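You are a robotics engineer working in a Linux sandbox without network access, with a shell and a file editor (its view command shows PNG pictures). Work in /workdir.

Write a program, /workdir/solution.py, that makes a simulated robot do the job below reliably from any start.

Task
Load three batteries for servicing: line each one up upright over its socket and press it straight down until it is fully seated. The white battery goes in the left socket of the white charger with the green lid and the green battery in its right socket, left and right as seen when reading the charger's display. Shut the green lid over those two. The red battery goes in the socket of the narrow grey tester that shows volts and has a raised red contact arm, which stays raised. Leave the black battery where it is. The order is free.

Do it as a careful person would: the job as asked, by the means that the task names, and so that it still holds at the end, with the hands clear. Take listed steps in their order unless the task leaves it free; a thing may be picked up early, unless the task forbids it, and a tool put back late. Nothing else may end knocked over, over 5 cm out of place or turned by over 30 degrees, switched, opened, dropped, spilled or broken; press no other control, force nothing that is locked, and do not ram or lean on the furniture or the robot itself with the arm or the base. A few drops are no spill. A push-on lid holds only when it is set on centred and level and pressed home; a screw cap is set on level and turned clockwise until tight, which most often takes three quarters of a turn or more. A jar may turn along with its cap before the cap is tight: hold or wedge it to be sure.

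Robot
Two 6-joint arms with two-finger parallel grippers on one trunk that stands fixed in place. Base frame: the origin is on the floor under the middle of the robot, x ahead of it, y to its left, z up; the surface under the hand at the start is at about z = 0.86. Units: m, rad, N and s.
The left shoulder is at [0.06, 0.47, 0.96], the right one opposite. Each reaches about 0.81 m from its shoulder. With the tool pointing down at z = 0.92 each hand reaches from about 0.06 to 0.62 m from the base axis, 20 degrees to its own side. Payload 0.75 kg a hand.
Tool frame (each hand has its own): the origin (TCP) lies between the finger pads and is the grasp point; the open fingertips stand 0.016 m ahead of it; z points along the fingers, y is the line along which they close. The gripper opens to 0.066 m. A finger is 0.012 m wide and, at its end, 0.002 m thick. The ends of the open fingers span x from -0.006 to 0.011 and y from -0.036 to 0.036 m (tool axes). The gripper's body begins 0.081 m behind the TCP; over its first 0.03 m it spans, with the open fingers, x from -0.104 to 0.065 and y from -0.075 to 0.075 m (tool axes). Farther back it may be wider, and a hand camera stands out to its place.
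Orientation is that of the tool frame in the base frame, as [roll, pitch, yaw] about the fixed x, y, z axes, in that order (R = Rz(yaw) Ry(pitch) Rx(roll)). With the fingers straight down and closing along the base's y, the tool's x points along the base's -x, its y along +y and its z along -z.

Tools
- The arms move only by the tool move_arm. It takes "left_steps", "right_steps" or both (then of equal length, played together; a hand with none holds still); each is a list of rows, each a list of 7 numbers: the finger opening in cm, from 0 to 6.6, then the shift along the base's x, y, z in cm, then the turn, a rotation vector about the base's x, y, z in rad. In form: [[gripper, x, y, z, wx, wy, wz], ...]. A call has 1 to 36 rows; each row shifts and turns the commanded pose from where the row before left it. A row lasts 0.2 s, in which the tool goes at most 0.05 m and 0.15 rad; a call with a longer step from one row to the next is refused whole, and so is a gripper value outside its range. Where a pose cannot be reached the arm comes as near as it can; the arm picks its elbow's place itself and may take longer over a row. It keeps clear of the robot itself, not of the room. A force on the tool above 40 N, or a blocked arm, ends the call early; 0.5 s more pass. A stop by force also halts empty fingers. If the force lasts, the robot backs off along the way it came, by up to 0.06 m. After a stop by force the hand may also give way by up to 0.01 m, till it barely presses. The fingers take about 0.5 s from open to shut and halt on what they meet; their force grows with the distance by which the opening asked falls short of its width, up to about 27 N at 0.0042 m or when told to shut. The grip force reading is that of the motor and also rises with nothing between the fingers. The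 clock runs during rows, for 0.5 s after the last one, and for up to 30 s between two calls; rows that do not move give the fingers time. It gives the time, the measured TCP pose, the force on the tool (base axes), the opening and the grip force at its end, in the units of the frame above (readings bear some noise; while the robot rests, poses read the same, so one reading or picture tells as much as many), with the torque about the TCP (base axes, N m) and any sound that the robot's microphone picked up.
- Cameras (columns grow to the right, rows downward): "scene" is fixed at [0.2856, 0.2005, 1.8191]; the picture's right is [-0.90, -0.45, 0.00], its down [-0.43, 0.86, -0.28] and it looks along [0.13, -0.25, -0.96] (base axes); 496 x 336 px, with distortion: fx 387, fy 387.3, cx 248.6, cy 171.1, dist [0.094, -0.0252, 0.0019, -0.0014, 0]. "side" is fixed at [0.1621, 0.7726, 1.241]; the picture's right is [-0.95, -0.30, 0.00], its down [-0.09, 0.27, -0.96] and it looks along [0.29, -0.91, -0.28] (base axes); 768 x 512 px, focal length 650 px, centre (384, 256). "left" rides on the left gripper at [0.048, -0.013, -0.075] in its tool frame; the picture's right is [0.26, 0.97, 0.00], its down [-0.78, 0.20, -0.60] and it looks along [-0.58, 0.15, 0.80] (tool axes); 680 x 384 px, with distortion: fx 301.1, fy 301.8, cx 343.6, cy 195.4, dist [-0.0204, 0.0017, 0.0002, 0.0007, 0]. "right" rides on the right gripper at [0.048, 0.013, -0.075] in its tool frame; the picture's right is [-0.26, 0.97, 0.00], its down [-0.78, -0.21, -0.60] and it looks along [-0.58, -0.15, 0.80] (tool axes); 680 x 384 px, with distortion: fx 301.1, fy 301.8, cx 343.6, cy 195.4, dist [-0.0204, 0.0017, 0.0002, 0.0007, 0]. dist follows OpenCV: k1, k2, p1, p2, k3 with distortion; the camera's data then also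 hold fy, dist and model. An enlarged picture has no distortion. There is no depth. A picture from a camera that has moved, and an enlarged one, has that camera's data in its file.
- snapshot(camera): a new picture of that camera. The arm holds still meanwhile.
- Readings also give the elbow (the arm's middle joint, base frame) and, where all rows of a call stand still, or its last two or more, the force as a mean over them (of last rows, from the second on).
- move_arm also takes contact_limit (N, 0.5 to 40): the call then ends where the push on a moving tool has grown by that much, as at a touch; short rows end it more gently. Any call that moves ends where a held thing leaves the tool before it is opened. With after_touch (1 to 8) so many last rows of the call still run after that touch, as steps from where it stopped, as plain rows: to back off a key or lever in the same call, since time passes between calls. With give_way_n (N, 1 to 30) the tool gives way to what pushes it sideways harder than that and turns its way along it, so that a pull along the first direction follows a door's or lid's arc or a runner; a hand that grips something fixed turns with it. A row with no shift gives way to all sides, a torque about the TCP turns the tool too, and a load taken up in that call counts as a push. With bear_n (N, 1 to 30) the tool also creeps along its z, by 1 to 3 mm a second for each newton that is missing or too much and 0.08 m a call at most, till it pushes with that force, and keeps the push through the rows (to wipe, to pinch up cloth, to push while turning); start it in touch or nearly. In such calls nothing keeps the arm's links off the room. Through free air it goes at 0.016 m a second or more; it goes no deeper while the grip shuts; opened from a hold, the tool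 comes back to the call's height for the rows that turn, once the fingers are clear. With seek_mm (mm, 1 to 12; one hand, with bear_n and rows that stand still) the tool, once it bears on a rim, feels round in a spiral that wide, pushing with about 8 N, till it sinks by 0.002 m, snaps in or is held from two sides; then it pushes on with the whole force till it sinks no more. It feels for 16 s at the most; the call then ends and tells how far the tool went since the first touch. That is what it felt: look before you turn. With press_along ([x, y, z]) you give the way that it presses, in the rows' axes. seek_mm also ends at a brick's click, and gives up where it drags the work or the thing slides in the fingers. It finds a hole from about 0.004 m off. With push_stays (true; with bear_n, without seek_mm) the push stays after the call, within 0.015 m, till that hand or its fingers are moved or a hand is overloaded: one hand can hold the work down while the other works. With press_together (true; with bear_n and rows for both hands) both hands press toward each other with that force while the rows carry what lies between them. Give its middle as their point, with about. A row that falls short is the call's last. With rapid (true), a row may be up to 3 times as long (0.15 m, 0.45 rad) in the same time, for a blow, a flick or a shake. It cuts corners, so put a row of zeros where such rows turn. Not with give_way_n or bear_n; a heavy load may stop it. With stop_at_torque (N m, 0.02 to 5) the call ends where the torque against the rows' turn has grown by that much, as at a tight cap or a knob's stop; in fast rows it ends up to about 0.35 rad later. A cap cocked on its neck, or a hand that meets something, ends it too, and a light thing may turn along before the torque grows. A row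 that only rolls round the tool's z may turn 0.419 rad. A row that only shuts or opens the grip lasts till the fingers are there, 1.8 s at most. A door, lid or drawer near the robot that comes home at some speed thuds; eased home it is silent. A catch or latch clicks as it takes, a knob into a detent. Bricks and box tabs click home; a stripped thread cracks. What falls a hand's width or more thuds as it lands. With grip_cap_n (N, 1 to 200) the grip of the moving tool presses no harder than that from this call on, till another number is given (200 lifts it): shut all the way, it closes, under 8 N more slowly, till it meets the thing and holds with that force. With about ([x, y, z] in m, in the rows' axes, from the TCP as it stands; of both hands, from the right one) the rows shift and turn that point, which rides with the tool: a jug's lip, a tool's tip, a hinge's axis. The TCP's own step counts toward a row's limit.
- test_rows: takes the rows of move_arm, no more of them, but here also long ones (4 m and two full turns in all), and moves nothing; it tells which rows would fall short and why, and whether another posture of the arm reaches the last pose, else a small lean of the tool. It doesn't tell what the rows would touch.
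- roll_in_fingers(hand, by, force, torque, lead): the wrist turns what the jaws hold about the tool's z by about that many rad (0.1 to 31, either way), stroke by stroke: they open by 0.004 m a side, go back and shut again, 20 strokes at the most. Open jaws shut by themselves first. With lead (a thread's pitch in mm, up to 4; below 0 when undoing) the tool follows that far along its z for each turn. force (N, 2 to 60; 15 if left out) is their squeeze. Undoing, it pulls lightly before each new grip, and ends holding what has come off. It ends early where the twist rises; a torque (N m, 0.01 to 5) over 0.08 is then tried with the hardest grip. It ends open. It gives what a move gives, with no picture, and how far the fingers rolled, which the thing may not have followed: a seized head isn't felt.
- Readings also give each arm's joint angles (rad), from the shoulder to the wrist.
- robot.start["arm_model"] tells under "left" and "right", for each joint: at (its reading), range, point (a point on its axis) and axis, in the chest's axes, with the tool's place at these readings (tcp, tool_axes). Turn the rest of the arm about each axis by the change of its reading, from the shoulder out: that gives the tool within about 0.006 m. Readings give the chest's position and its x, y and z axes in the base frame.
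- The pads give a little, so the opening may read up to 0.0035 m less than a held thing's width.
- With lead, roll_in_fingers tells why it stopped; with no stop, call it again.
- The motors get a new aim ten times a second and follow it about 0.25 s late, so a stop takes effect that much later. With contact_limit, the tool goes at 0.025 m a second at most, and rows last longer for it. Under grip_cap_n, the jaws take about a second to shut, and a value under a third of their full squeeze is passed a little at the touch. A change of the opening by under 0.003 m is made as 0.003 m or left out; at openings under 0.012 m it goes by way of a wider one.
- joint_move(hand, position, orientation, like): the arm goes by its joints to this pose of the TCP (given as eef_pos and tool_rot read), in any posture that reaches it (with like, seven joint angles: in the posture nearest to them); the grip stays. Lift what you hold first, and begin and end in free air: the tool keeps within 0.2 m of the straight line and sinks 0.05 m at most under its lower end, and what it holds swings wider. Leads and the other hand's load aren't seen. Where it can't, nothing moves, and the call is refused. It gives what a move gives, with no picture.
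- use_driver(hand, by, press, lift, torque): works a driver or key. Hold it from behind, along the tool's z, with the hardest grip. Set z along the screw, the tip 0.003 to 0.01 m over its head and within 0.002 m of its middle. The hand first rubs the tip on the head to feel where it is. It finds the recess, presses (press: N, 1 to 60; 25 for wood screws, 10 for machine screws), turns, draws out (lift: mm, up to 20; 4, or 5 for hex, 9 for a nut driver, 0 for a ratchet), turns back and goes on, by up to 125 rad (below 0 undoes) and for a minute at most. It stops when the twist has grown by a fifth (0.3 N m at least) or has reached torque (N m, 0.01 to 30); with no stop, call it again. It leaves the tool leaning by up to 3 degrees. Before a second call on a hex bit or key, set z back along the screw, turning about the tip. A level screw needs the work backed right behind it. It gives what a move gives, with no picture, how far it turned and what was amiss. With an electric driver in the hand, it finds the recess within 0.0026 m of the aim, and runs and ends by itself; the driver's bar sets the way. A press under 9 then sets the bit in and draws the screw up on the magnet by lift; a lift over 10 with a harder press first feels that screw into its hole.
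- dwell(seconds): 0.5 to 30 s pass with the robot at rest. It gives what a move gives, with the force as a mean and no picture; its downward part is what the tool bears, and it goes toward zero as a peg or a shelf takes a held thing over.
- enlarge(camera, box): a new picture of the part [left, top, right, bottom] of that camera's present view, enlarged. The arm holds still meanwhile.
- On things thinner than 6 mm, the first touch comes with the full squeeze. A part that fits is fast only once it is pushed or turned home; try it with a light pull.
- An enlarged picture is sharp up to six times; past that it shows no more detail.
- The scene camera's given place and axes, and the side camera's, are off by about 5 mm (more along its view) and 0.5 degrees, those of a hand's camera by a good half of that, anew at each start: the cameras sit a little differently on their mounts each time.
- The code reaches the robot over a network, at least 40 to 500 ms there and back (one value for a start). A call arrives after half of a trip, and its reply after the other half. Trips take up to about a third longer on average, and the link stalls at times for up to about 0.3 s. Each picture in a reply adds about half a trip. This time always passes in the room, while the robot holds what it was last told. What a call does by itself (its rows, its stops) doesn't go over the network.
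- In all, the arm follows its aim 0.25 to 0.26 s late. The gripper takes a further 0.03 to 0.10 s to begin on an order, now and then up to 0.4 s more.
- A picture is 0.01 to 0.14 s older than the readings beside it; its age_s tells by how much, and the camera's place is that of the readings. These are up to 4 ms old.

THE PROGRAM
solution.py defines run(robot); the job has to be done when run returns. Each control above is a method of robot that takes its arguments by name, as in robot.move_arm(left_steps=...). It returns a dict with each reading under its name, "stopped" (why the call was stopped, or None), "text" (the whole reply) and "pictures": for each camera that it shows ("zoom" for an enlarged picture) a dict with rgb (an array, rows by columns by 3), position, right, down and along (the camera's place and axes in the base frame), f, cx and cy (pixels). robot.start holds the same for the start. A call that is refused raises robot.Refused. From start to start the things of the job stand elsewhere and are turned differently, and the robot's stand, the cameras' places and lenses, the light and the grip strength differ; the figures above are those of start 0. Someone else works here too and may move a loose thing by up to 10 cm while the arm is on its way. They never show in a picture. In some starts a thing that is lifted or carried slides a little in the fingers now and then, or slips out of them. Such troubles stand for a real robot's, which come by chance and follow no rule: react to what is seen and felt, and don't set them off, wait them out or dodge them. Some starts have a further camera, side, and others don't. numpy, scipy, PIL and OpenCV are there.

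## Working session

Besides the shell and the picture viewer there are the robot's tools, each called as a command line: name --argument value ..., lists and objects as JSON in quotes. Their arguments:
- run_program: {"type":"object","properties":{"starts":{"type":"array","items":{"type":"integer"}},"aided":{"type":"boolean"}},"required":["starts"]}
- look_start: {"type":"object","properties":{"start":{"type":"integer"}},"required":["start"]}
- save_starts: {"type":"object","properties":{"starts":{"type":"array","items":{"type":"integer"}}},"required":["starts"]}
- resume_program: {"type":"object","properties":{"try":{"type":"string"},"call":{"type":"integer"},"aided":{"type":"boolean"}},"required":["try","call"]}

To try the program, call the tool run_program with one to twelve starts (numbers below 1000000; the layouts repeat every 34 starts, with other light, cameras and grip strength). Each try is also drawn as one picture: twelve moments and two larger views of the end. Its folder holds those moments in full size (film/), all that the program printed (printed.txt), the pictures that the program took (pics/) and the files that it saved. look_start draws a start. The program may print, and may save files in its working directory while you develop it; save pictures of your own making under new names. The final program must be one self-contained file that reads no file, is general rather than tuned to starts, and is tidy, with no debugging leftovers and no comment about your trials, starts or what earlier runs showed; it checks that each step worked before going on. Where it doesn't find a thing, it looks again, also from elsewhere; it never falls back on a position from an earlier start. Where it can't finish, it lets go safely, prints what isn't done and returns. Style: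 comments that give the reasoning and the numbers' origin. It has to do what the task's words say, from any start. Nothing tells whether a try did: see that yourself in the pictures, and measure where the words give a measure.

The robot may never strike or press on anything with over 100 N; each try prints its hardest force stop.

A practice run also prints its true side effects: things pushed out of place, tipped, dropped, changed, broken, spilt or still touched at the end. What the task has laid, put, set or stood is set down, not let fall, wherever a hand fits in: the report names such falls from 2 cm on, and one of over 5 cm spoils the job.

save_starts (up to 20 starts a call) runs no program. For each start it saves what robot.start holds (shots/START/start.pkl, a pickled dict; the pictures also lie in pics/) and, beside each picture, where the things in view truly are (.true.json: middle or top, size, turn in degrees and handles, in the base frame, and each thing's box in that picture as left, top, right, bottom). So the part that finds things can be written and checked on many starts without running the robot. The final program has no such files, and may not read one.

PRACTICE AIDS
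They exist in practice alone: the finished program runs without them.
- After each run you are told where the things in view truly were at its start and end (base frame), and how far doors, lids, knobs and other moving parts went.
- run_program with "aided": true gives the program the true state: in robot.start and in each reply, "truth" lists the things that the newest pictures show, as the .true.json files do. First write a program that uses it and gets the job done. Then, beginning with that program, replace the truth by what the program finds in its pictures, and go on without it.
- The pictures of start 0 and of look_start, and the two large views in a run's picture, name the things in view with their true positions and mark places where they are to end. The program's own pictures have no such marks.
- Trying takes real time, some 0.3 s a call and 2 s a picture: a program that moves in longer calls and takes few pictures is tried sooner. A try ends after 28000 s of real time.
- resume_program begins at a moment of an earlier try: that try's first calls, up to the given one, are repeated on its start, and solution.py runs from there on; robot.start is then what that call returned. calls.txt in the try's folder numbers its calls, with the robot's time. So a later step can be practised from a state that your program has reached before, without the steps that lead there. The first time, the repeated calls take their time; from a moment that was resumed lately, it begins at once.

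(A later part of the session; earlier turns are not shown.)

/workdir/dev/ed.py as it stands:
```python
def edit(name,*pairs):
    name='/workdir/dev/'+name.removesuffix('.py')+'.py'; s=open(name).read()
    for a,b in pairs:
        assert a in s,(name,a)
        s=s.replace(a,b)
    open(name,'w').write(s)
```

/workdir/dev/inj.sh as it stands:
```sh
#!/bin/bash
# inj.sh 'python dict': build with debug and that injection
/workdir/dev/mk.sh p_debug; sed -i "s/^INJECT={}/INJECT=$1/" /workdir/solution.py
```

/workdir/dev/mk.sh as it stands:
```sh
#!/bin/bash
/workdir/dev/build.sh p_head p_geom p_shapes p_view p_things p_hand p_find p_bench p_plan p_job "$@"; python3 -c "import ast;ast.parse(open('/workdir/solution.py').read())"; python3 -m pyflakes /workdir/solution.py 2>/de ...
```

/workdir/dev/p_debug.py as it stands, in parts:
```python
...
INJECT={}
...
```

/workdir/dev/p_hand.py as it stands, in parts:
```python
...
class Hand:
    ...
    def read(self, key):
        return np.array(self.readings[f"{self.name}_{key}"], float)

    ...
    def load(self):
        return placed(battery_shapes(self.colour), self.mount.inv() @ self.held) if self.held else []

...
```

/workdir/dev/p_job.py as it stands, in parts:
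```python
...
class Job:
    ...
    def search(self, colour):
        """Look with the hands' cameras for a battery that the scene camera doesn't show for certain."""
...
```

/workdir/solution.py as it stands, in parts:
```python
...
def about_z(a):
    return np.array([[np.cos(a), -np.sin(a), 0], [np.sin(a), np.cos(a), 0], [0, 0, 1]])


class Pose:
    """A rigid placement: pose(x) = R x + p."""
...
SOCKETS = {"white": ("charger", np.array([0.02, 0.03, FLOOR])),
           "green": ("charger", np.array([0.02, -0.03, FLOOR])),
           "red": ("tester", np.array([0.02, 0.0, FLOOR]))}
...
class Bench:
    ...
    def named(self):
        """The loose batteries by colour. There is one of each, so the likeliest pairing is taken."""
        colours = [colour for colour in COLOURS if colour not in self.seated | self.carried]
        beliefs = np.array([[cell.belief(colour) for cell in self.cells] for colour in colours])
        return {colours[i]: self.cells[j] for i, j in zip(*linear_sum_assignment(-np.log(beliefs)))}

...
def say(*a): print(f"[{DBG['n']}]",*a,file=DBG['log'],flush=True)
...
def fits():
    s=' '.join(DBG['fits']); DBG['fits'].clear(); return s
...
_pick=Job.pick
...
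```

run_program --starts '[5,11]' --aided true

```text
start 5: the program ran to its end; ended at 337 s after 183 calls; force stops 0; side effects: none; picture: runs/021_start5/film.png
truly, at the start (base frame, m): rechargeable battery middle [0.457, 0.023, 0.885], turned -178.0 degrees; battery charger first well top [0.57, 0.03, 0.882], turned -90.0 degrees; rechargeable battery middle [0.378, -0.053, 0.885], turned 53.0 degrees; battery charger second well top [0.57, -0.03, 0.882], turned -90.0 degrees; battery charger lid middle [0.619, 0.0, 0.97], turned to 100.2 degrees (shut 0.0, open 105.0); alkaline battery middle [0.5, 0.254, 0.885], turned -140.0 degrees; battery tester well top [0.47, 0.17, 0.882], turned -90.0 degrees; alkaline battery middle [0.34, -0.02, 0.885], turned 90.0 degrees; battery tester contact lid middle [0.518, 0.17, 0.97], turned to 100.1 degrees (shut 0.0, open 105.0); battery tester test button middle [0.432, 0.142, 0.885], slid to -0.0 (shut 0.0, open 0.003); light bulb middle [0.408, -0.24, 0.917], turned 90.0 degrees; battery tester middle [0.45, 0.17, 0.898], turned -90.0 degrees; light bulb middle [0.408, -0.335, 0.917], turned 90.0 degrees; drive eraser start button middle [0.653, 0.23, 1.003], slid to -0.0 (shut 0.0, open 0.003); bulb stand middle [0.408, -0.335, 0.871], turned -90.0 degrees; battery charger middle [0.55, 0.0, 0.896], turned -90.0 degrees
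truly, at the end (base frame, m): rechargeable battery middle [0.569, 0.031, 0.907], turned -171.0 degrees; battery charger first well top [0.57, 0.03, 0.882], turned -90.0 degrees; rechargeable battery middle [0.568, -0.031, 0.907], turned -80.0 degrees; battery charger second well top [0.57, -0.03, 0.882], turned -90.0 degrees; battery charger lid middle [0.619, 0.0, 0.97], turned to 101.0 degrees (shut 0.0, open 105.0); alkaline battery middle [0.472, 0.17, 0.907], turned -111.0 degrees; battery tester well top [0.47, 0.17, 0.882], turned -90.0 degrees; light bulb middle [0.408, -0.24, 0.917], turned 90.0 degrees; light bulb middle [0.408, -0.335, 0.917], turned 90.0 degrees; alkaline battery middle [0.34, -0.02, 0.885], turned 90.0 degrees; battery tester test button middle [0.432, 0.142, 0.885], slid to -0.0 (shut 0.0, open 0.003); bulb stand middle [0.408, -0.335, 0.871], turned -90.0 degrees; light bulb middle [0.408, -0.43, 0.917], turned 90.0 degrees; battery tester middle [0.45, 0.17, 0.898], turned -90.0 degrees; battery tester contact lid middle [0.518, 0.17, 0.97], turned to 100.4 degrees (shut 0.0, open 105.0)
truly, parts that move: battery charger lid turns from 0 (shut) to 105 (open) degrees: 100.2 at the start, 100.2 to 101 on the way, 101 at the end; battery tester contact lid turns from 0 (shut) to 105 (open) degrees: 100.1 at the start, 100.1 to 100.4 on the way, 100.4 at the end; battery tester test button slides from 0 (shut) to 3 (open) mm: -0 at the start, -0 to -0 on the way, -0 at the end; drive eraser start button slides from 0 (shut) to 3 (open) mm: -0 at the start, -0 to -0 on the way, -0 at the end; drive eraser drawer slides from 0 (shut) to 170 (open) mm: 0 at the start, 0 to 0 on the way, 0 at the end; bulb tester test button slides from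 0 (shut) to 3 (open) mm: -0 at the start, -0 to -0 on the way, -0 at the end
Setback: the white battery is not where it was.
Traceback (most recent call last):
  File "solution.py", line 1576, in run
    try: j.run()
         ~~~~~^^
  File "solution.py", line 1443, in run
    self.attempt(self.play_round)
    ~~~~~~~~~~~~^^^^^^^^^^^^^^^^^
  File "solution.py", line 1433, in attempt
    action(*arguments)
    ~~~~~~^^^^^^^^^^^^
  File "solution.py", line 1416, in play_round
    self.bench.survey()
    ~~~~~~~~~~~~~~~~~^^
  File "solution.py", line 1554, in survey
    else: c=b.named()[what]; c.pose=c.pose.shifted([*d,0])
            ~~~~~~~~~^^^^^^
KeyError: 'green'

start 11: the program ran to its end; ended at 638 s after 353 calls; force stops 0; side effects: none; picture: runs/021_start11/film.png
truly, at the start (base frame, m): rechargeable battery middle [0.495, -0.096, 0.885], turned -3.0 degrees; battery charger first well top [0.62, -0.12, 0.882], turned -90.0 degrees; rechargeable battery middle [0.501, -0.314, 0.885], turned 24.0 degrees; battery charger second well top [0.62, -0.18, 0.882], turned -90.0 degrees; battery charger lid middle [0.669, -0.15, 0.97], turned to 100.2 degrees (shut 0.0, open 105.0); alkaline battery middle [0.515, 0.092, 0.885], turned 108.0 degrees; battery tester well top [0.52, 0.02, 0.882], turned -90.0 degrees; alkaline battery middle [0.39, -0.17, 0.885], turned 90.0 degrees; light bulb middle [0.458, -0.39, 0.917], turned 90.0 degrees; battery tester test button middle [0.482, -0.008, 0.885], slid to -0.0 (shut 0.0, open 0.003); battery tester contact lid middle [0.568, 0.02, 0.97], turned to 100.1 degrees (shut 0.0, open 105.0); light bulb middle [0.458, -0.485, 0.917], turned 90.0 degrees; battery tester middle [0.5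, 0.02, 0.898], turned -90.0 degrees; bulb stand middle [0.458, -0.485, 0.871], turned -90.0 degrees; battery charger middle [0.6, -0.15, 0.896], turned -90.0 degrees; hard drive middle [0.428, 0.335, 0.873], turned -90.0 degrees
truly, at the end (base frame, m): rechargeable battery middle [0.619, -0.121, 0.907], turned -22.0 degrees; battery charger first well top [0.62, -0.12, 0.882], turned -90.0 degrees; rechargeable battery middle [0.621, -0.18, 0.907], turned 55.0 degrees; battery charger second well top [0.62, -0.18, 0.882], turned -90.0 degrees; battery charger lid middle [0.628, -0.15, 0.937], turned to 0.4 degrees (shut 0.0, open 105.0); alkaline battery middle [0.519, 0.021, 0.907], turned 153.0 degrees; battery tester well top [0.52, 0.02, 0.882], turned -90.0 degrees; alkaline battery middle [0.39, -0.17, 0.885], turned 90.0 degrees; light bulb middle [0.458, -0.39, 0.917], turned 90.0 degrees; hard drive middle [0.428, 0.335, 0.873], turned -90.0 degrees
truly, parts that move: battery charger lid turns from 0 (shut) to 105 (open) degrees: 100.2 at the start, 0.4 to 100.9 on the way, 0.4 at the end; battery tester test button slides from 0 (shut) to 3 (open) mm: -0 at the start, -0 to -0 on the way, -0 at the end; battery tester contact lid turns from 0 (shut) to 105 (open) degrees: 100.1 at the start, 100.1 to 100.3 on the way, 100.3 at the end; drive eraser start button slides from 0 (shut) to 3 (open) mm: -0 at the start, -0 to -0 on the way, -0 at the end; bulb tester test button slides from 0 (shut) to 3 (open) mm: -0 at the start, -0 to -0 on the way, -0 at the end; drive eraser drawer slides from 0 (shut) to 170 (open) mm: 0 at the start, 0 to 0 on the way, 0 at the end
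Setback: the white battery is not where it was.
Setback: the battery has slipped out of the right hand.
Setback: the green battery is not where it was.
```

```bash
cd /workdir && cat > dev/ll.py <<'E'
import re,sys,glob
L=open(sorted(glob.glob(f'/workdir/runs/{sys.argv[1]}*'))[0]+'/log.txt').read().splitlines()
pat=sys.argv[2] if len(sys.argv)>2 else 'survey|plan|rest|INJECT|SETBACK|lowered|!!|settle|sight|battery'
for l in L:
    l=re.sub(r'np.float64|array|[\'{}]','',l); l=re.sub(r' +',' ',l).replace('((','(').replace('))',')').replace('[ ','[')
    if 'survey' in l: l=l[:l.find('survey')+7]+l[l.find('lid'):]
    if 'lowered' in l: l=l[:l.find('(')]
    if re.search(pat,l): print(l[:int(sys.argv[3]) if len(sys.argv)>3 else 200])
E
python3 dev/ll.py 021_start11; echo; python3 dev/ll.py 021_start5 'survey|plan|INJECT|SETBACK|sight'
```

```text
[15] survey lid 100 [] white: ([494. , -80.8]), 0.17, ), green: ([500.5, -299.7]), 0.82, ), red: ([513.6, 109.6]), 0.77, ), black: ([388.7, -155.1]), 0.73, ) 4
[15] INJECT move white (-0.05, 0.04) 0
[15] plan white right lean 40 heading 58 open 0.036 at 38 
[17] sight right charger 0.95/281 d=[0. 14.8 0.5] r=[1.2 0.7 -1.1]
[19] sight_battery SETBACK the white battery is not where it was 0.25/58
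[27] survey lid 100 [] white: ([494. , -80.9]), 0.25, ), green: ([500.5, -299.7]), 0.81, ), red: ([513.6, 109.6]), 0.8, ), black: ([388.7, -155.1]), 0.74, ) 4
[27] plan green right lean 30 heading -79 open 0.036 at 37 
[30] sight right charger 0.44/49 0.32/33 0.13/26 0.18/51 0.38/52 0.22/57 0.30/59 0.33/58 0.38/39 0.21/60 0.04/26 0.30/52 0.16/57 0.21/57 0.25/53 0.28/33 0.19/64 0.14/51 0.32/52 0.22/53 0.02/25 0.17/55
[32] battery green 0.93/53 [-0.7 -0. 0.6] pad-axis [-10.6 56.7 103.8]
[35] battery green 0.89/74 [-0.1 -0.5 -0.1] pad-axis [-4.5 19.3 63.6]
[37] battery green 0.89/95 [-0.1 -0.3 -0.4] pad-axis [-0.7 0.3 45.2]
[41] !! move_arm stopped in row 5 (right hand): the held thing left the tool; the commanded pose is now the measured one stopped in row 5 (right hand): the held thing left the tool; the commanded pose
[48] survey lid 100 [] white: ([494. , -80.8]), 0.31, ), green: ([511.1, -296.3]), 0.63, LYING), red: ([513.6, 109.7]), 0.82, ), black: ([388.7, -155.1]), 0.77, ) 4
[48] INJECT move charger (0.02, -0.06) 0.15
[48] plan red left lean 30 heading -68 open 0.036 at 37 
[50] sight left tester 0.76/235 d=[-2.9 13. 3.6] r=[0.2 -1. -0.7]
[52] battery red 0.72/53 [1.4 4.2 0.5] pad-axis [-19.6 56.4 105.1]
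[55] battery red 0.75/80 [0. -0.8 -1. ] pad-axis [-6.9 17.3 61.6]
[58] battery red 0.75/99 [0.2 -0.8 -1.1] pad-axis [1.6 -1.8 42.7]
[68] sight left tester 0.84/173 d=[-1. -1.1 0.8] r=[0. 0.1 -0.2]
[74] settle False 6 d=[-0. -0.2 -4.6] r=[0.3 0.2 -0.2]
[75] sight left tester 0.86/177 d=[0.1 -0.3 -0.5] r=[0. -0.3 0.4]
[80] sight left tester 0.84/148 d=[-0. 0.5 -0.6] r=[-0. 0. 0.]
[108] lowered to -0.4 
[120] survey lid 100 [red] white: ([494. , -80.8]), 0.35, ), green: ([511. , -296.3]), 0.63, LYING), black: ([388.7, -155.1]), 0.77, ) 3
[120] plan white right lean 40 heading 22 open 0.036 at 38 
[122] sight right charger 0.27/53 0.12/22 0.23/57 0.12/55 0.16/55 0.05/29 0.19/66 0.16/62 0.19/57 0.94/11 0.26/60 0.12/66 0.77/70 0.67/57 0.77/70 0.67/57 0.64/59 0.23/59 0.23/61 0.21/72 0.36/64 0.22/5
[124] battery white 0.83/60 [-3.5 -2. -0.4] pad-axis [-63.9 -24.9 90.4]
[127] battery white 0.77/86 [0.6 0. -0. ] pad-axis [-19.7 -8.9 61.1]
[132] battery white 0.76/112 [0.3 0.1 -0.1] pad-axis [0.2 -0.3 39.5]
[145] sight right charger 0.94/166 d=[1.4 1.4 0.3] r=[0.1 0. 0. ]
[147] sight right charger 0.88/177 d=[0.6 -0.3 0.3] r=[0. 0.2 0.1]
[150] sight right charger 0.83/183 d=[0.1 0.2 -0. ] r=[-0. 0. -0.]
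[176] lowered to 0.2 
[189] survey lid 100 [red, white] green: ([511.1, -296.3]), 0.67, LYING), black: ([388.7, -155.1]), 0.82, ) 2
[189] INJECT move green (0.012, 0.012) 0
[189] plan green right lean 85 heading -7 open 0.036 at 25 LYING
[192] sight_battery SETBACK the green battery is not where it was 0.78/70 0.68/57 0.68/57 0.78/70 0.23/61 0.23/61 0.21/72 0.34/64 0.23/58 0.20/70 0.17/72 0.35/68 0.63/59 0.41/62 0.40/53 0.41/53 0.19/6
[200] survey lid 100 [red, white] green: ([511.1, -296.3]), 0.64, LYING), black: ([388.7, -155.1]), 0.78, ) 2
[200] plan green right lean 45 heading 83 open 0.066 at 25 LYING
[202] sight right charger 0.78/72 0.66/59 0.68/59 0.78/72 0.23/59 0.23/61 0.21/72 0.36/64 0.22/70 0.20/72 0.42/68 0.66/59 0.42/53 0.16/70 0.19/60 0.38/64 0.15/46 0.20/52 0.05/32 0.32/52 0.30/59 0.32/5
[205] battery green 0.82/52 [0.2 -0.6 -0.8] pad-axis [27.8 7.6 89.7]
[207] battery green 0.86/73 [0. 0.2 -0.3] pad-axis [24.3 2. 32.2]
[210] battery green 0.78/91 [-0.5 -0.2 1.4] pad-axis [23.6 -1.4 6.2]
[214] rest green [427.5 -58.3 867. ] axis [50. -86.6 0. ] hd 30
[227] lowered to 1.3 
[237] survey lid 100 [red, white] green: ([425. , -59.6]), 0.58, LYING), black: ([388.7, -155.1]), 0.77, ) 2
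[237] INJECT move tester (-0.03, 0.05) -0.2
[237] plan green right lean 55 heading -60 open 0.036 at 43 LYING
[240] battery green 0.67/53 0.79/60 0.63/53 0.81/60 0.27/55 0.67/53 0.14/24 0.27/55 0.21/68 0.19/66 0.13/53 0.15/57 0.33/29 0.40/60 0.21/60 0.87/54 [-1.4 -0.1 -0.4] pad-axis [38. -65.5 83.8]
[244] battery green 0.86/80 [0.2 -0.7 -0.3] pad-axis [27.5 -50.6 28.7]
[247] battery green 0.84/106 [-0.2 -0.3 -0.3] pad-axis [23.7 -40.3 4.3]
[256] sight right charger 0.76/159 d=[-0.4 1.1 -0.6] r=[-0.3 0.2 -0.3]
[259] sight right charger 0.84/159 d=[0.6 -0.6 0.5] r=[0.1 -0.1 0.2]
[261] sight right charger 0.80/160 d=[0. 0. 0.] r=[-0. -0. -0.]
[279] lowered to 0.2 
[291] survey lid 100 [green, red, white] black: ([388.7, -155.1]), 0.82, ) 1
[294] sight right charger 0.37/52 0.32/52 0.24/54 0.29/59 0.32/60 0.34/51 0.34/51 0.24/60 0.18/54 0.16/56 0.26/53 0.37/58 0.23/59 0.07/23 0.12/62 0.13/53 0.29/22 0.20/60 0.78/166 d=[1.3 -0.4 0.6] r=[-
[297] sight right charger 0.77/226 d=[-0.2 -0.7 -0.3] r=[0.1 -0.1 0. ]
[335] !! move_arm None heard: thud
[353] survey lid 0 [green, red, white] black: ([388.7, -155.1]), 0.79, ) 1

[8] survey lid 100 [] white: ([454.1, 28.4]), 0.74, ), green: ([374.9, -47.6]), 0.84, ), red: ([497.6, 259. ]), 0.79, ), black: ([337.1, -14.6]), 0.69, ) 4
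[8] INJECT move white (-0.05, 0.04) 0
[8] plan white left lean 40 heading -29 open 0.036 at 38 
[11] sight left charger 0.94/289 d=[-6.1 -0. 2.2] r=[-1.1 -0.7 -1.8]
[13] sight_battery SETBACK the white battery is not where it was 0.34/61
[20] survey lid 100 [] white: ([454. , 28.4]), 0.7, ), green: ([374.8, -47.6]), 0.86, ), red: ([497.7, 258.9]), 0.82, ), black: ([337.1, -14.6]), 0.7, ) 4
[20] plan green right lean 45 heading 143 open 0.036 at 38 
[22] sight right charger 0.89/265 d=[-5.1 1.7 0.1] r=[3.2 3. -2.7]
[39] sight right charger 0.93/153 d=[-0.3 -0.7 0. ] r=[0.1 0.4 -0.3]
[42] sight right charger 0.87/161 d=[0.1 0.3 -0.5] r=[0. 0.1 -0.1]
[49] sight right charger 0.81/171 d=[0.3 -0.1 0.3] r=[0.1 -0. -0. ]
[87] survey lid 100 [green] white: ([454. , 28.4]), 0.77, ), red: ([497.6, 258.9]), 0.83, ), black: ([337.1, -14.6]), 0.77, ) 3
[87] INJECT move charger (0.02, -0.06) 0.15
[87] plan red left lean 15 heading -36 open 0.036 at 36 
[89] sight left tester 0.35/53 0.22/60 0.33/55 0.35/53 0.25/65 0.19/56 0.26/46 0.24/60 0.32/57 0.31/58 0.17/70 0.17/66 0.38/58 0.19/57 0.23/60 0.15/66 0.20/66 0.12/46 0.25/48 0.18/66 0.22/49 0.89/220 
[108] sight left tester 0.84/149 d=[-1.2 -2.2 1.4] r=[0.2 0.8 -0.2]
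[111] sight left tester 0.88/132 d=[0.2 0.6 -1.6] r=[-0. -0.1 0.3]
[113] sight left tester 0.89/155 d=[-0.5 0.6 -0.8] r=[-0.1 0. -0. ]
[138] survey lid 100 [green, red] white: ([454. , 28.4]), 0.77, ), black: ([337.1, -14.6]), 0.78, ) 2
[138] plan white left lean 45 heading -18 open 0.036 at 38 
[152] sight left charger 0.78/147 d=[-1.5 1.5 -0.2] r=[-0.1 -0.2 1. ]
[154] sight left charger 0.71/157 d=[-0.3 1. -0.5] r=[-0. -0.1 -0.1]
[156] sight left charger 0.64/163 d=[-1. 1.1 -0.8] r=[-0. -0. -0.1]
[183] survey lid 100 [green, red, white] black: ([337.1, -14.6]), 0.76, ) 1
[183] INJECT move green (0.012, 0.012) 0
```

```bash
cd /workdir/dev && python3 - <<'E'
from ed import edit
edit('p_debug',
('''DBG['ncarry']=0; return _pick(*a)''','''DBG['ncarry']=0; _pick(*a)
    if a[2] in INJECT.get('shove',{}):
        d,yaw=INJECT['shove'].pop(a[2]); b=a[0].bench; what=SOCKETS[a[2]][0]; say('INJECT shove',what,d,yaw)
        b.places[what]=Pose(b.places[what].p+[*d,0],about_z(yaw)@b.places[what].R)'''),
("else: c=b.named()[what]","elif what in b.named(): c=b.named()[what]"),
("say('sight',hand.name,dev,fits(),","say('sight',hand.name,dev,fits()[-9:],"),
("say(name,'SETBACK',e,fits())","say(name,'SETBACK',e,fits()[-9:])"),
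("say('battery',col,fits(),","say('battery',col,fits()[-9:],"),
("say('load',hand.colour,fits(),","say('load',hand.colour,fits()[-9:],"))
E
cd .. && dev/inj.sh "dict(shove=dict(white=((0.02,-0.055),0.15),green=((0.07,0.03),-0.1),red=((0.018,0.015),0.1)))" && grep "^INJECT=" solution.py
```

```text
INJECT=dict(shove=dict(white=((0.02,-0.055),0.15),green=((0.07,0.03),-0.1),red=((0.018,0.015),0.1)))
```

run_program --starts '[2,11,30]' --aided true

```text
start 2: the program ran to its end; ended at 508 s after 263 calls; force stops 0; side effects: none; picture: runs/022_start2/film.png
truly, at the start (base frame, m): rechargeable battery middle [0.384, -0.022, 0.885], turned 78.0 degrees; battery charger first well top [0.57, -0.07, 0.882], turned -90.0 degrees; rechargeable battery middle [0.449, -0.168, 0.885], turned -72.0 degrees; battery charger second well top [0.57, -0.13, 0.882], turned -90.0 degrees; battery charger lid middle [0.619, -0.1, 0.97], turned to 100.2 degrees (shut 0.0, open 105.0); alkaline battery middle [0.462, 0.267, 0.885], turned -17.0 degrees; battery tester well top [0.47, 0.07, 0.882], turned -90.0 degrees; alkaline battery middle [0.34, -0.12, 0.885], turned 90.0 degrees; light bulb middle [0.408, -0.34, 0.917], turned 90.0 degrees; battery tester test button middle [0.432, 0.042, 0.885], slid to -0.0 (shut 0.0, open 0.003); battery tester contact lid middle [0.518, 0.07, 0.97], turned to 100.1 degrees (shut 0.0, open 105.0); battery tester middle [0.45, 0.07, 0.898], turned -90.0 degrees; light bulb middle [0.408, -0.435, 0.917], turned 90.0 degrees; battery charger middle [0.55, -0.1, 0.896], turned -90.0 degrees; bulb stand middle [0.408, -0.435, 0.871], turned -90.0 degrees; hard drive middle [0.378, 0.385, 0.873], turned -90.0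 degrees
truly, at the end (base frame, m): rechargeable battery middle [0.566, -0.073, 0.907], turned 42.0 degrees; battery charger first well top [0.568, -0.071, 0.882], turned -89.0 degrees; rechargeable battery middle [0.568, -0.132, 0.907], turned -102.0 degrees; battery charger second well top [0.569, -0.131, 0.882], turned -89.0 degrees; battery charger lid middle [0.576, -0.101, 0.937], turned to 0.4 degrees (shut 0.0, open 105.0); alkaline battery middle [0.469, 0.071, 0.907], turned -16.0 degrees; battery tester well top [0.47, 0.07, 0.882], turned -90.0 degrees; alkaline battery middle [0.34, -0.12, 0.885], turned 90.0 degrees; light bulb middle [0.408, -0.34, 0.917], turned 90.0 degrees; light bulb middle [0.408, -0.435, 0.917], turned 90.0 degrees; hard drive middle [0.378, 0.385, 0.873], turned -90.0 degrees
truly, parts that move: battery charger lid turns from 0 (shut) to 105 (open) degrees: 100.2 at the start, 0.4 to 105 on the way, 0.4 at the end; battery tester test button slides from 0 (shut) to 3 (open) mm: -0 at the start, -0 to -0 on the way, -0 at the end; battery tester contact lid turns from 0 (shut) to 105 (open) degrees: 100.1 at the start, 100.1 to 100.3 on the way, 100.3 at the end; bulb tester test button slides from 0 (shut) to 3 (open) mm: -0 at the start, -0 to -0 on the way, -0 at the end; drive eraser start button slides from 0 (shut) to 3 (open) mm: -0 at the start, -0 to -0 on the way, -0 at the end; drive eraser drawer slides from 0 (shut) to 170 (open) mm: 0 at the start, 0 to 0 on the way, 0 at the end
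Setback: the charger is not where it was.

start 11: the program ran to its end; ended at 547 s after 284 calls; force stops 0; side effects: none; picture: runs/022_start11/film.png
truly, at the start (base frame, m): rechargeable battery middle [0.495, -0.096, 0.885], turned -3.0 degrees; battery charger first well top [0.62, -0.12, 0.882], turned -90.0 degrees; rechargeable battery middle [0.501, -0.314, 0.885], turned 24.0 degrees; battery charger second well top [0.62, -0.18, 0.882], turned -90.0 degrees; battery charger lid middle [0.669, -0.15, 0.97], turned to 100.2 degrees (shut 0.0, open 105.0); alkaline battery middle [0.515, 0.092, 0.885], turned 108.0 degrees; battery tester well top [0.52, 0.02, 0.882], turned -90.0 degrees; alkaline battery middle [0.39, -0.17, 0.885], turned 90.0 degrees; light bulb middle [0.458, -0.39, 0.917], turned 90.0 degrees; battery tester test button middle [0.482, -0.008, 0.885], slid to -0.0 (shut 0.0, open 0.003); battery tester contact lid middle [0.568, 0.02, 0.97], turned to 100.1 degrees (shut 0.0, open 105.0); light bulb middle [0.458, -0.485, 0.917], turned 90.0 degrees; battery tester middle [0.5, 0.02, 0.898], turned -90.0 degrees; bulb stand middle [0.458, -0.485, 0.871], turned -90.0 degrees; battery charger middle [0.6, -0.15, 0.896], turned -90.0 degrees; hard drive middle [0.428, 0.335, 0.873], turned -90.0 degrees
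truly, at the end (base frame, m): rechargeable battery middle [0.619, -0.121, 0.907], turned -34.0 degrees; battery charger first well top [0.62, -0.12, 0.882], turned -90.0 degrees; rechargeable battery middle [0.618, -0.182, 0.907], turned 68.0 degrees; battery charger second well top [0.62, -0.18, 0.882], turned -90.0 degrees; battery charger lid middle [0.627, -0.15, 0.937], turned to 0.4 degrees (shut 0.0, open 105.0); alkaline battery middle [0.519, 0.022, 0.907], turned 151.0 degrees; battery tester well top [0.52, 0.02, 0.882], turned -90.0 degrees; alkaline battery middle [0.39, -0.17, 0.885], turned 90.0 degrees; light bulb middle [0.458, -0.39, 0.917], turned 90.0 degrees
truly, parts that move: battery charger lid turns from 0 (shut) to 105 (open) degrees: 100.2 at the start, 0.4 to 105 on the way, 0.4 at the end; battery tester test button slides from 0 (shut) to 3 (open) mm: -0 at the start, -0 to -0 on the way, -0 at the end; battery tester contact lid turns from 0 (shut) to 105 (open) degrees: 100.1 at the start, 100.1 to 100.9 on the way, 100.9 at the end; drive eraser start button slides from 0 (shut) to 3 (open) mm: -0 at the start, -0 to -0 on the way, -0 at the end; drive eraser drawer slides from 0 (shut) to 170 (open) mm: 0 at the start, 0 to 0 on the way, 0 at the end; bulb tester test button slides from 0 (shut) to 3 (open) mm: -0 at the start, -0 to -0 on the way, -0 at the end
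Setback: the charger is not where it was.

start 30: the program ran to its end; ended at 469 s after 288 calls; force stops 0; side effects: none; picture: runs/022_start30/film.png
truly, at the start (base frame, m): rechargeable battery middle [0.465, -0.093, 0.885], turned -167.0 degrees; battery charger first well top [0.57, -0.17, 0.882], turned -90.0 degrees; rechargeable battery middle [0.473, -0.31, 0.885], turned 80.0 degrees; battery charger second well top [0.57, -0.23, 0.882], turned -90.0 degrees; battery charger lid middle [0.619, -0.2, 0.97], turned to 100.2 degrees (shut 0.0, open 105.0); alkaline battery middle [0.422, 0.16, 0.885], turned -64.0 degrees; battery tester well top [0.47, -0.03, 0.882], turned -90.0 degrees; alkaline battery middle [0.34, -0.22, 0.885], turned 90.0 degrees; photo slide middle [0.358, 0.5, 0.861], turned -86.0 degrees; photo slide middle [0.358, 0.43, 0.861], turned -90.0 degrees; light bulb middle [0.408, -0.44, 0.917], turned 90.0 degrees; photo slide middle [0.358, 0.57, 0.861], turned -82.0 degrees; slide scanner scan button middle [0.658, 0.5, 1.033], slid to -0.0 (shut 0.0, open 0.003); hard drive middle [0.378, 0.285, 0.873], turned -90.0 degrees; slide scanner middle [0.678, 0.5, 0.945], turned -90.0 degrees; slide scanner drawer middle [0.638, 0.5, 0.888], slid to 0.0 (shut 0.0, open 0.09)
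truly, at the end (base frame, m): rechargeable battery middle [0.568, -0.172, 0.907], turned 105.0 degrees; battery charger first well top [0.57, -0.17, 0.882], turned -90.0 degrees; rechargeable battery middle [0.572, -0.229, 0.907], turned 33.0 degrees; battery charger second well top [0.57, -0.23, 0.882], turned -90.0 degrees; battery charger lid middle [0.578, -0.2, 0.937], turned to 0.4 degrees (shut 0.0, open 105.0); alkaline battery middle [0.47, -0.028, 0.907], turned -98.0 degrees; battery tester well top [0.47, -0.03, 0.882], turned -90.0 degrees; alkaline battery middle [0.34, -0.22, 0.885], turned 90.0 degrees; hard drive middle [0.378, 0.285, 0.873], turned -90.0 degrees; battery tester test button middle [0.432, -0.058, 0.885], slid to -0.0 (shut 0.0, open 0.003); light bulb middle [0.408, -0.44, 0.917], turned 90.0 degrees
truly, parts that move: battery charger lid turns from 0 (shut) to 105 (open) degrees: 100.2 at the start, 0.4 to 100.6 on the way, 0.4 at the end; slide scanner scan button slides from 0 (shut) to 3 (open) mm: -0 at the start, -0 to -0 on the way, -0 at the end; slide scanner drawer slides from 0 (shut) to 90 (open) mm: 0 at the start, 0 to 0 on the way, 0 at the end; battery tester test button slides from 0 (shut) to 3 (open) mm: -0 at the start, -0 to -0 on the way, -0 at the end; battery tester contact lid turns from 0 (shut) to 105 (open) degrees: 100.1 at the start, 100.1 to 100.3 on the way, 100.3 at the end; drive eraser start button slides from 0 (shut) to 3 (open) mm: -0 at the start, -0 to -0 on the way, -0 at the end; drive eraser drawer slides from 0 (shut) to 170 (open) mm: 0 at the start, 0 to 0 on the way, 0 at the end; bulb tester test button slides from 0 (shut) to 3 (open) mm: -0 at the start, -0 to -0 on the way, -0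 at the end
Setback: the charger is not where it was.
Setback: the battery has slipped out of the right hand.
```

```bash
cd /workdir && for s in 2 11 30; do echo "== $s"; python3 dev/ll.py 022_start$s 'plan|rest|INJECT|SETBACK|lowered|!!|sight |LYING' 130; done
```

```text
== 2
[8] plan white right lean 35 heading 44 open 0.036 at 37 
[11] sight right charger 0.92/290 d=[0.2 -6. -1.3] r=[-0.4 0.6 -1.9]
[23] INJECT shove charger (0.02, -0.055) 0.15
[27] sight SETBACK the charger is not where it was 0.08/186
[36] sight right charger 0.91/149 d=[-0.3 0.9 -3.7] r=[0. -0.3 -0.1]
[38] sight right charger 0.90/216 d=[1.7 -0.4 2.6] r=[-0. 0.6 0. ]
[40] sight right charger 0.87/212 d=[0. 0.3 0.2] r=[0. 0.2 0. ]
[42] sight right charger 0.81/211 d=[0.7 0.3 0.5] r=[0.1 0. 0.1]
[58] lowered to -0.1 
[69] plan green right lean 25 heading 28 open 0.036 at 37 
[81] INJECT shove charger (0.07, 0.03) -0.1
[81] rest green [560. -230. 860.] axis [0. 0. 100.] hd 16
[94] lowered to -0.0 
[106] plan red left lean 15 heading -7 open 0.036 at 36 
[108] sight left tester 0.86/236 d=[-4.7 -3.6 2.1] r=[-2.5 1.2 4. ]
[121] INJECT shove tester (0.018, 0.015) 0.1
[124] sight left tester 0.86/134 d=[12.7 10. -0.5] r=[0. 0.7 5.4]
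[126] sight left tester 0.87/145 d=[0.8 1.9 -0.3] r=[-0. -0.5 0.6]
[132] sight left tester 0.89/166 d=[0.4 2.8 0.1] r=[0.1 -0.2 -0. ]
[153] lowered to -0.4 
[164] plan green right lean 25 heading 16 open 0.036 at 37 
[180] sight right charger 0.82/207 d=[2.2 -0.7 0.1] r=[-0.2 -0.1 -0.3]
[183] sight right charger 0.80/239 d=[0.2 0.6 0.6] r=[-0. -0.1 -0.2]
[185] sight right charger 0.70/222 d=[0.6 0.2 0.4] r=[0. -0. 0.]
[195] lowered to 1.2 
[208] sight right charger 0.65/197 d=[-2.6 0.8 -1.2] r=[-0.8 -0.2 -0.6]
[210] sight right charger 0.56/235 d=[1.2 -0.8 0.3] r=[0.1 0.2 0.1]
[249] !! move_arm None heard: thud
== 11
[17] sight right charger 0.95/280 d=[0.1 14.6 0.6] r=[1.1 0.8 -1. ]
[21] plan white right lean 40 heading 22 open 0.036 at 38 
[32] INJECT shove charger (0.02, -0.055) 0.15
[35] sight SETBACK the charger is not where it was 0.15/172
[45] sight right charger 0.94/148 d=[1.8 1.2 0.5] r=[0.1 -0.2 -0.1]
[47] sight right charger 0.95/199 d=[-2. -0.5 -0.6] r=[-0.2 0.2 -0.1]
[50] sight right charger 0.88/193 d=[0.9 -0.3 0.6] r=[0. 0. 0.1]
[52] sight right charger 0.81/187 d=[0.2 -0.3 0.5] r=[0. 0.1 -0.1]
[65] lowered to 0.6 
[78] plan green right lean 30 heading -79 open 0.036 at 37 
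[90] INJECT shove charger (0.07, 0.03) -0.1
[90] rest green [650. -230. 860.] axis [0. 0. 100.] hd 12
[108] lowered to 0.2 
[120] plan red left lean 30 heading -68 open 0.036 at 37 
[122] sight left tester 0.76/235 d=[-2.6 12.8 3.3] r=[0.2 -1. -0.7]
[139] INJECT shove tester (0.018, 0.015) 0.1
[143] sight left tester 0.87/165 d=[14.1 11.3 1.1] r=[-0. 0.2 5.6]
[146] sight left tester 0.88/149 d=[3.2 1.8 0.2] r=[-0.1 -0.7 0.3]
[148] sight left tester 0.86/148 d=[1.1 2.1 0. ] r=[0. -0.1 -0.1]
[169] lowered to -0.8 
[183] plan green right lean 30 heading 62 open 0.036 at 37 
[203] sight right charger 0.92/203 d=[-0.1 2. 0.3] r=[-0.1 -0.2 -0.1]
[206] sight right charger 0.86/194 d=[0.7 -0. 0.2] r=[-0.1 0.2 -0. ]
[209] sight right charger 0.79/176 d=[0.2 0.1 0.1] r=[0. -0. 0.]
[225] lowered to 0.2 
[238] sight right charger 0.70/173 d=[-2.4 0. 0.6] r=[-0.6 -0.7 -1.3]
[240] sight right charger 0.68/214 d=[-0.1 -1.6 -0.7] r=[0.1 0.1 -0.1]
[271] !! move_arm None heard: thud
== 30
[9] plan white right lean 20 heading 93 open 0.036 at 36 
[12] sight right charger 0.95/290 d=[6.6 1. 1.2] r=[-2. -1.3 1. ]
[24] INJECT shove charger (0.02, -0.055) 0.15
[28] sight SETBACK the charger is not where it was 0.12/219
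[38] sight right charger 0.94/154 d=[1. -2.2 -0.7] r=[0. -0.1 0.1]
[40] sight right charger 0.92/216 d=[-0.7 1.5 0.4] r=[0. 0.1 -0.1]
[42] sight right charger 0.90/204 d=[-0.1 0. 0.1] r=[0.1 0. -0.1]
[44] sight right charger 0.89/195 d=[-0.1 -0.2 -0.3] r=[0. 0. 0.]
[59] lowered to -0.0 
[70] plan green right lean 15 heading 21 open 0.036 at 36 
[81] INJECT shove charger (0.07, 0.03) -0.1
[81] rest green [620. -300. 860.] axis [0. 0. 100.] hd 17
[93] lowered to 0.0 
[104] plan red left lean 35 heading 10 open 0.036 at 37 
[107] sight left tester 0.81/239 d=[-1.8 -1.6 1.1] r=[-1.6 0.3 1.8]
[121] INJECT shove tester (0.018, 0.015) 0.1
[125] sight left tester 0.91/149 d=[15.2 12.1 -0.8] r=[0.2 0.2 6. ]
[127] sight left tester 0.90/162 d=[2.9 1.4 1.2] r=[-0.1 -0.7 0.3]
[134] sight left tester 0.89/146 d=[2.1 2.1 0.9] r=[-0. -0.4 0.1]
[159] lowered to -0.1 
[171] plan green right lean 20 heading 47 open 0.036 at 36 
[180] !! move_arm stopped in row 4 (right hand): the held thing left the tool; the commanded pose is now the measured one stopped 
[187] plan green right lean 20 heading 57 open 0.036 at 36 
[189] sight right charger 0.92/294 d=[0.6 -0.3 -0. ] r=[-0.2 -0.2 0. ]
[204] sight right charger 0.90/190 d=[-0. 0.4 0.5] r=[-0. 0.2 -0. ]
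[207] sight right charger 0.80/208 d=[0.1 0.2 0.1] r=[-0.1 0.1 -0.1]
[209] sight right charger 0.78/215 d=[0.1 -0. 0.1] r=[0.1 0.1 -0.1]
[223] lowered to 0.9 
[238] sight right charger 0.74/168 d=[-0.1 -0.5 -0.4] r=[-0.5 0.2 -0.2]
[240] sight right charger 0.76/216 d=[-0.4 -0.3 -0.4] r=[0.2 -0.3 0.1]
```

```bash
cd /workdir && cat > dev/cc.py <<'E'
import pickle,sys,glob,numpy as np
np.set_printoptions(precision=1,suppress=True,linewidth=200)
d=sorted(glob.glob(f'/workdir/runs/{sys.argv[1]}*'))[0]; C=pickle.load(open(d+'/calls.pkl','rb')); h=sys.argv[2]
for n in range(int(sys.argv[3]),int(sys.argv[4])+1):
    k,a,r=C[n-1]
    if k!='move_arm': print(n,k,a); continue
    rows=np.array(a.get(h+'_steps',[[0]*7]))
    print(n,f"t{r['time_s']:.1f} rows{len(rows)} g{rows[0,0]:.1f} sum",rows[:,1:4].sum(0)*10,np.degrees(rows[:,4:].sum(0)),'pos',np.array(r[h+'_eef_pos'])*1000,'gap',round(r[h+'_finger_gap']*1000,1),'F',r[h+'_gripper_force'],r[h+'_contact_force'],(r['stopped'] or '')[:60])
E
python3 dev/cc.py 022_start30 right 175 182; python3 dev/ll.py 022_start30 '^\[1[78]' 220; python3 dev/cc.py 021_start11 right 35 43; python3 dev/cc.py 019_start796870 right 97 106
```

```text
175 snapshot {'camera': 'right'}
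176 t284.2 rows5 g3.6 sum [  8.7  10.  -22.1] [-0.2  0.2 -0.1] pos [ 614.8 -304.7  912.1] gap 35.8 F 0.0 [-20.5, -5.3, -0.4] 
177 snapshot {'camera': 'right'}
178 t286.4 rows4 g0.0 sum [0. 0. 0.] [0. 0. 0.] pos [ 615.1 -304.2  912.3] gap 12.4 F 19.9 [-19.5, -4.4, 0.4] 
179 t288.6 rows8 g0.0 sum [-0.4  0.4 50. ] [0.  0.  0.3] pos [ 615.2 -303.8  943.2] gap 12.4 F 19.6 [-5.0, -1.5, -7.3] 
180 t290.6 rows4 g0.0 sum [-0.5 -0.  19.2] [ 0.3 -1.6  0.1] pos [ 615.7 -303.5  954.7] gap 0.0 F 15.4 [-5.7, -2.4, -2.2] stopped in row 4 (right hand): the held thing left the tool;
181 t292.0 rows4 g0.0 sum [-0.3  0.2 36.5] [-0.  -0.   0.3] pos [ 616.2 -303.5  991.3] gap 0.0 F 16.1 [-18.8, -4.9, -7.5] 
182 t296.8 rows21 g6.6 sum [-515.   103.3  128.7] [-13.6  13.2  30.4] pos [ 100.3 -198.  1129.4] gap 66.0 F 0.1 [0.2, -3.0, -6.6] 
[17] battery white 0.86/81 [-0.2 0.6 -0.6] pad-axis [-0.1 -14.6 65.8]
[171] survey lid 100 [red, white] green: ([618.6, -300.7]), 0.89, ), black: ([343.1, -218.3]), 0.9, ) 2
[171] plan green right lean 20 heading 47 open 0.036 at 36 
[173] battery green 2 0.91/51 [-0.2 -1.4 1.2] pad-axis [-35.5 -38.6 111.2]
[175] battery green 0.95/80 [0. 0.8 -0.3] pad-axis [-8.6 -10.2 65.1]
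[177] battery green 0.94/94 [0.2 0.6 -0.7] pad-axis [0.9 0.9 42.7]
[180] !! move_arm stopped in row 4 (right hand): the held thing left the tool; the commanded pose is now the measured one stopped in row 4 (right hand): the held thing left the tool; the commanded pose is now the measure
[187] survey lid 100 [red, white] green: ([619.4, -300.3]), 0.86, ), black: ([343.1, -218.3]), 0.9, ) 2
[187] plan green right lean 20 heading 57 open 0.036 at 36 
[189] sight right charger 0.92/294 d=[0.6 -0.3 -0. ] r=[-0.2 -0.2 0. ]
35 snapshot {'camera': 'right'}
36 t73.0 rows5 g3.6 sum [  4.7 -19.3 -20.6] [-0.   0.1  0.2] pos [ 501.5 -310.4  913.8] gap 35.9 F 0.0 [16.3, 11.9, -1.5] 
37 snapshot {'camera': 'right'}
38 t75.6 rows4 g0.0 sum [0. 0. 0.] [0. 0. 0.] pos [ 502.1 -310.8  913.8] gap 12.4 F 23.3 [16.8, 10.1, -0.3] 
39 t78.0 rows8 g0.0 sum [-0.2 -0.1 50.1] [-0.  -0.  -0.2] pos [ 503.4 -311.1  959. ] gap 12.4 F 23.2 [1.5, 0.0, -8.3] 
40 snapshot {'camera': 'right'}
41 t81.3 rows9 g0.0 sum [ -0.6  -0.1 111.8] [-0.  -0.  -0.4] pos [ 506.2 -308.6 1022.4] gap 0.0 F 18.0 [3.2, 0.9, 1.8] stopped in row 5 (right hand): the held thing left the tool;
42 t88.3 rows30 g6.6 sum [-393.3   94.3   96.5] [ 20.6  48.3 144.6] pos [ 115.4 -214.6 1120.1] gap 65.9 F 0.0 [1.5, 3.7, -3.8] 
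43 snapshot {'camera': 'scene'}
97 t140.8 rows5 g3.6 sum [ 23.5  -0.1 -17.7] [-0.1 -0.1  0.4] pos [ 424.5 -125.2  916.2] gap 36.0 F 0.0 [-8.5, -9.8, 2.3] 
98 snapshot {'camera': 'right'}
99 t142.4 rows2 g3.6 sum [ 1.9 -1.3 -0.6] [-0.2 -0.2  0.3] pos [ 428.6 -123.5  917.9] gap 36.0 F 0.1 [-0.4, 2.2, 4.5] 
100 t143.4 rows2 g3.6 sum [-2.2 -3.1 -2.3] [-0.8  0.7 -0.4] pos [ 427.8 -125.9  916.6] gap 36.0 F 0.0 [0.6, 0.2, 3.0] 
101 t144.5 rows2 g3.6 sum [-1.4 -0.7 -1. ] [ 0.1  0.2 -0.5] pos [ 427.6 -127.1  915.9] gap 36.0 F 0.1 [0.0, -1.3, 3.2] 
102 t146.3 rows4 g0.0 sum [0. 0. 0.] [0. 0. 0.] pos [ 427.  -127.6  915.2] gap 12.6 F 29.6 [-2.3, -3.1, 2.4] 
103 t148.5 rows8 g0.0 sum [ 2.4 -2.3 50.3] [-0.3 -0.7 -1. ] pos [ 427.6 -131.7  944. ] gap 12.2 F 30.4 [1.9, 0.4, -9.1] 
104 t149.9 rows4 g0.0 sum [ 2.   2.3 21.9] [ 1.7 -1.5  0.2] pos [ 430.8 -129.2  966.2] gap 12.2 F 29.6 [1.2, 0.1, -9.2] 
105 snapshot {'camera': 'right'}
106 t152.2 rows3 g0.0 sum [ 1.2 -1.3 29.8] [-0.1 -0.3 -0.6] pos [ 433.  -128.7  995.3] gap 12.2 F 29.8 [1.3, 0.6, -8.3] 
```

```bash
cd /workdir && cat dev/build.sh; dev/mk.sh; awk 'length>118{print FILENAME": "FNR": "length}' dev/p_{head,geom,shapes,view,things,hand,find,bench,plan,job}.py; python3 -m pyflakes solution.py; python3 - <<'E'
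import ast,re
s=open('/workdir/solution.py').read(); t=ast.parse(s)
names=[n.name for n in ast.walk(t) if isinstance(n,(ast.FunctionDef,ast.ClassDef))]+[x.id for n in t.body if isinstance(n,ast.Assign) for tg in n.targets for x in ast.walk(tg) if isinstance(x,ast.Name)]
print([n for n in set(names) if len(re.findall(r'\b'+n+r'\b',s))<2]); print(len(s.splitlines()))
E
```

```text
#!/bin/bash
cd /workdir/dev; python3 - "$@" <<'P'
import sys
open('/workdir/solution.py','w').write('\n\n'.join(open(f'{n}.py').read().rstrip('\n')+'\n' for n in sys.argv[1:]))
P
dev/p_view.py: 206: 125
dev/p_find.py: 131: 120
dev/p_plan.py: 138: 122
dev/p_job.py: 51: 119
dev/p_job.py: 280: 120
['__call__', '__len__', '__matmul__', 'FREE']
1453
python3.13: No module named pyflakes
```

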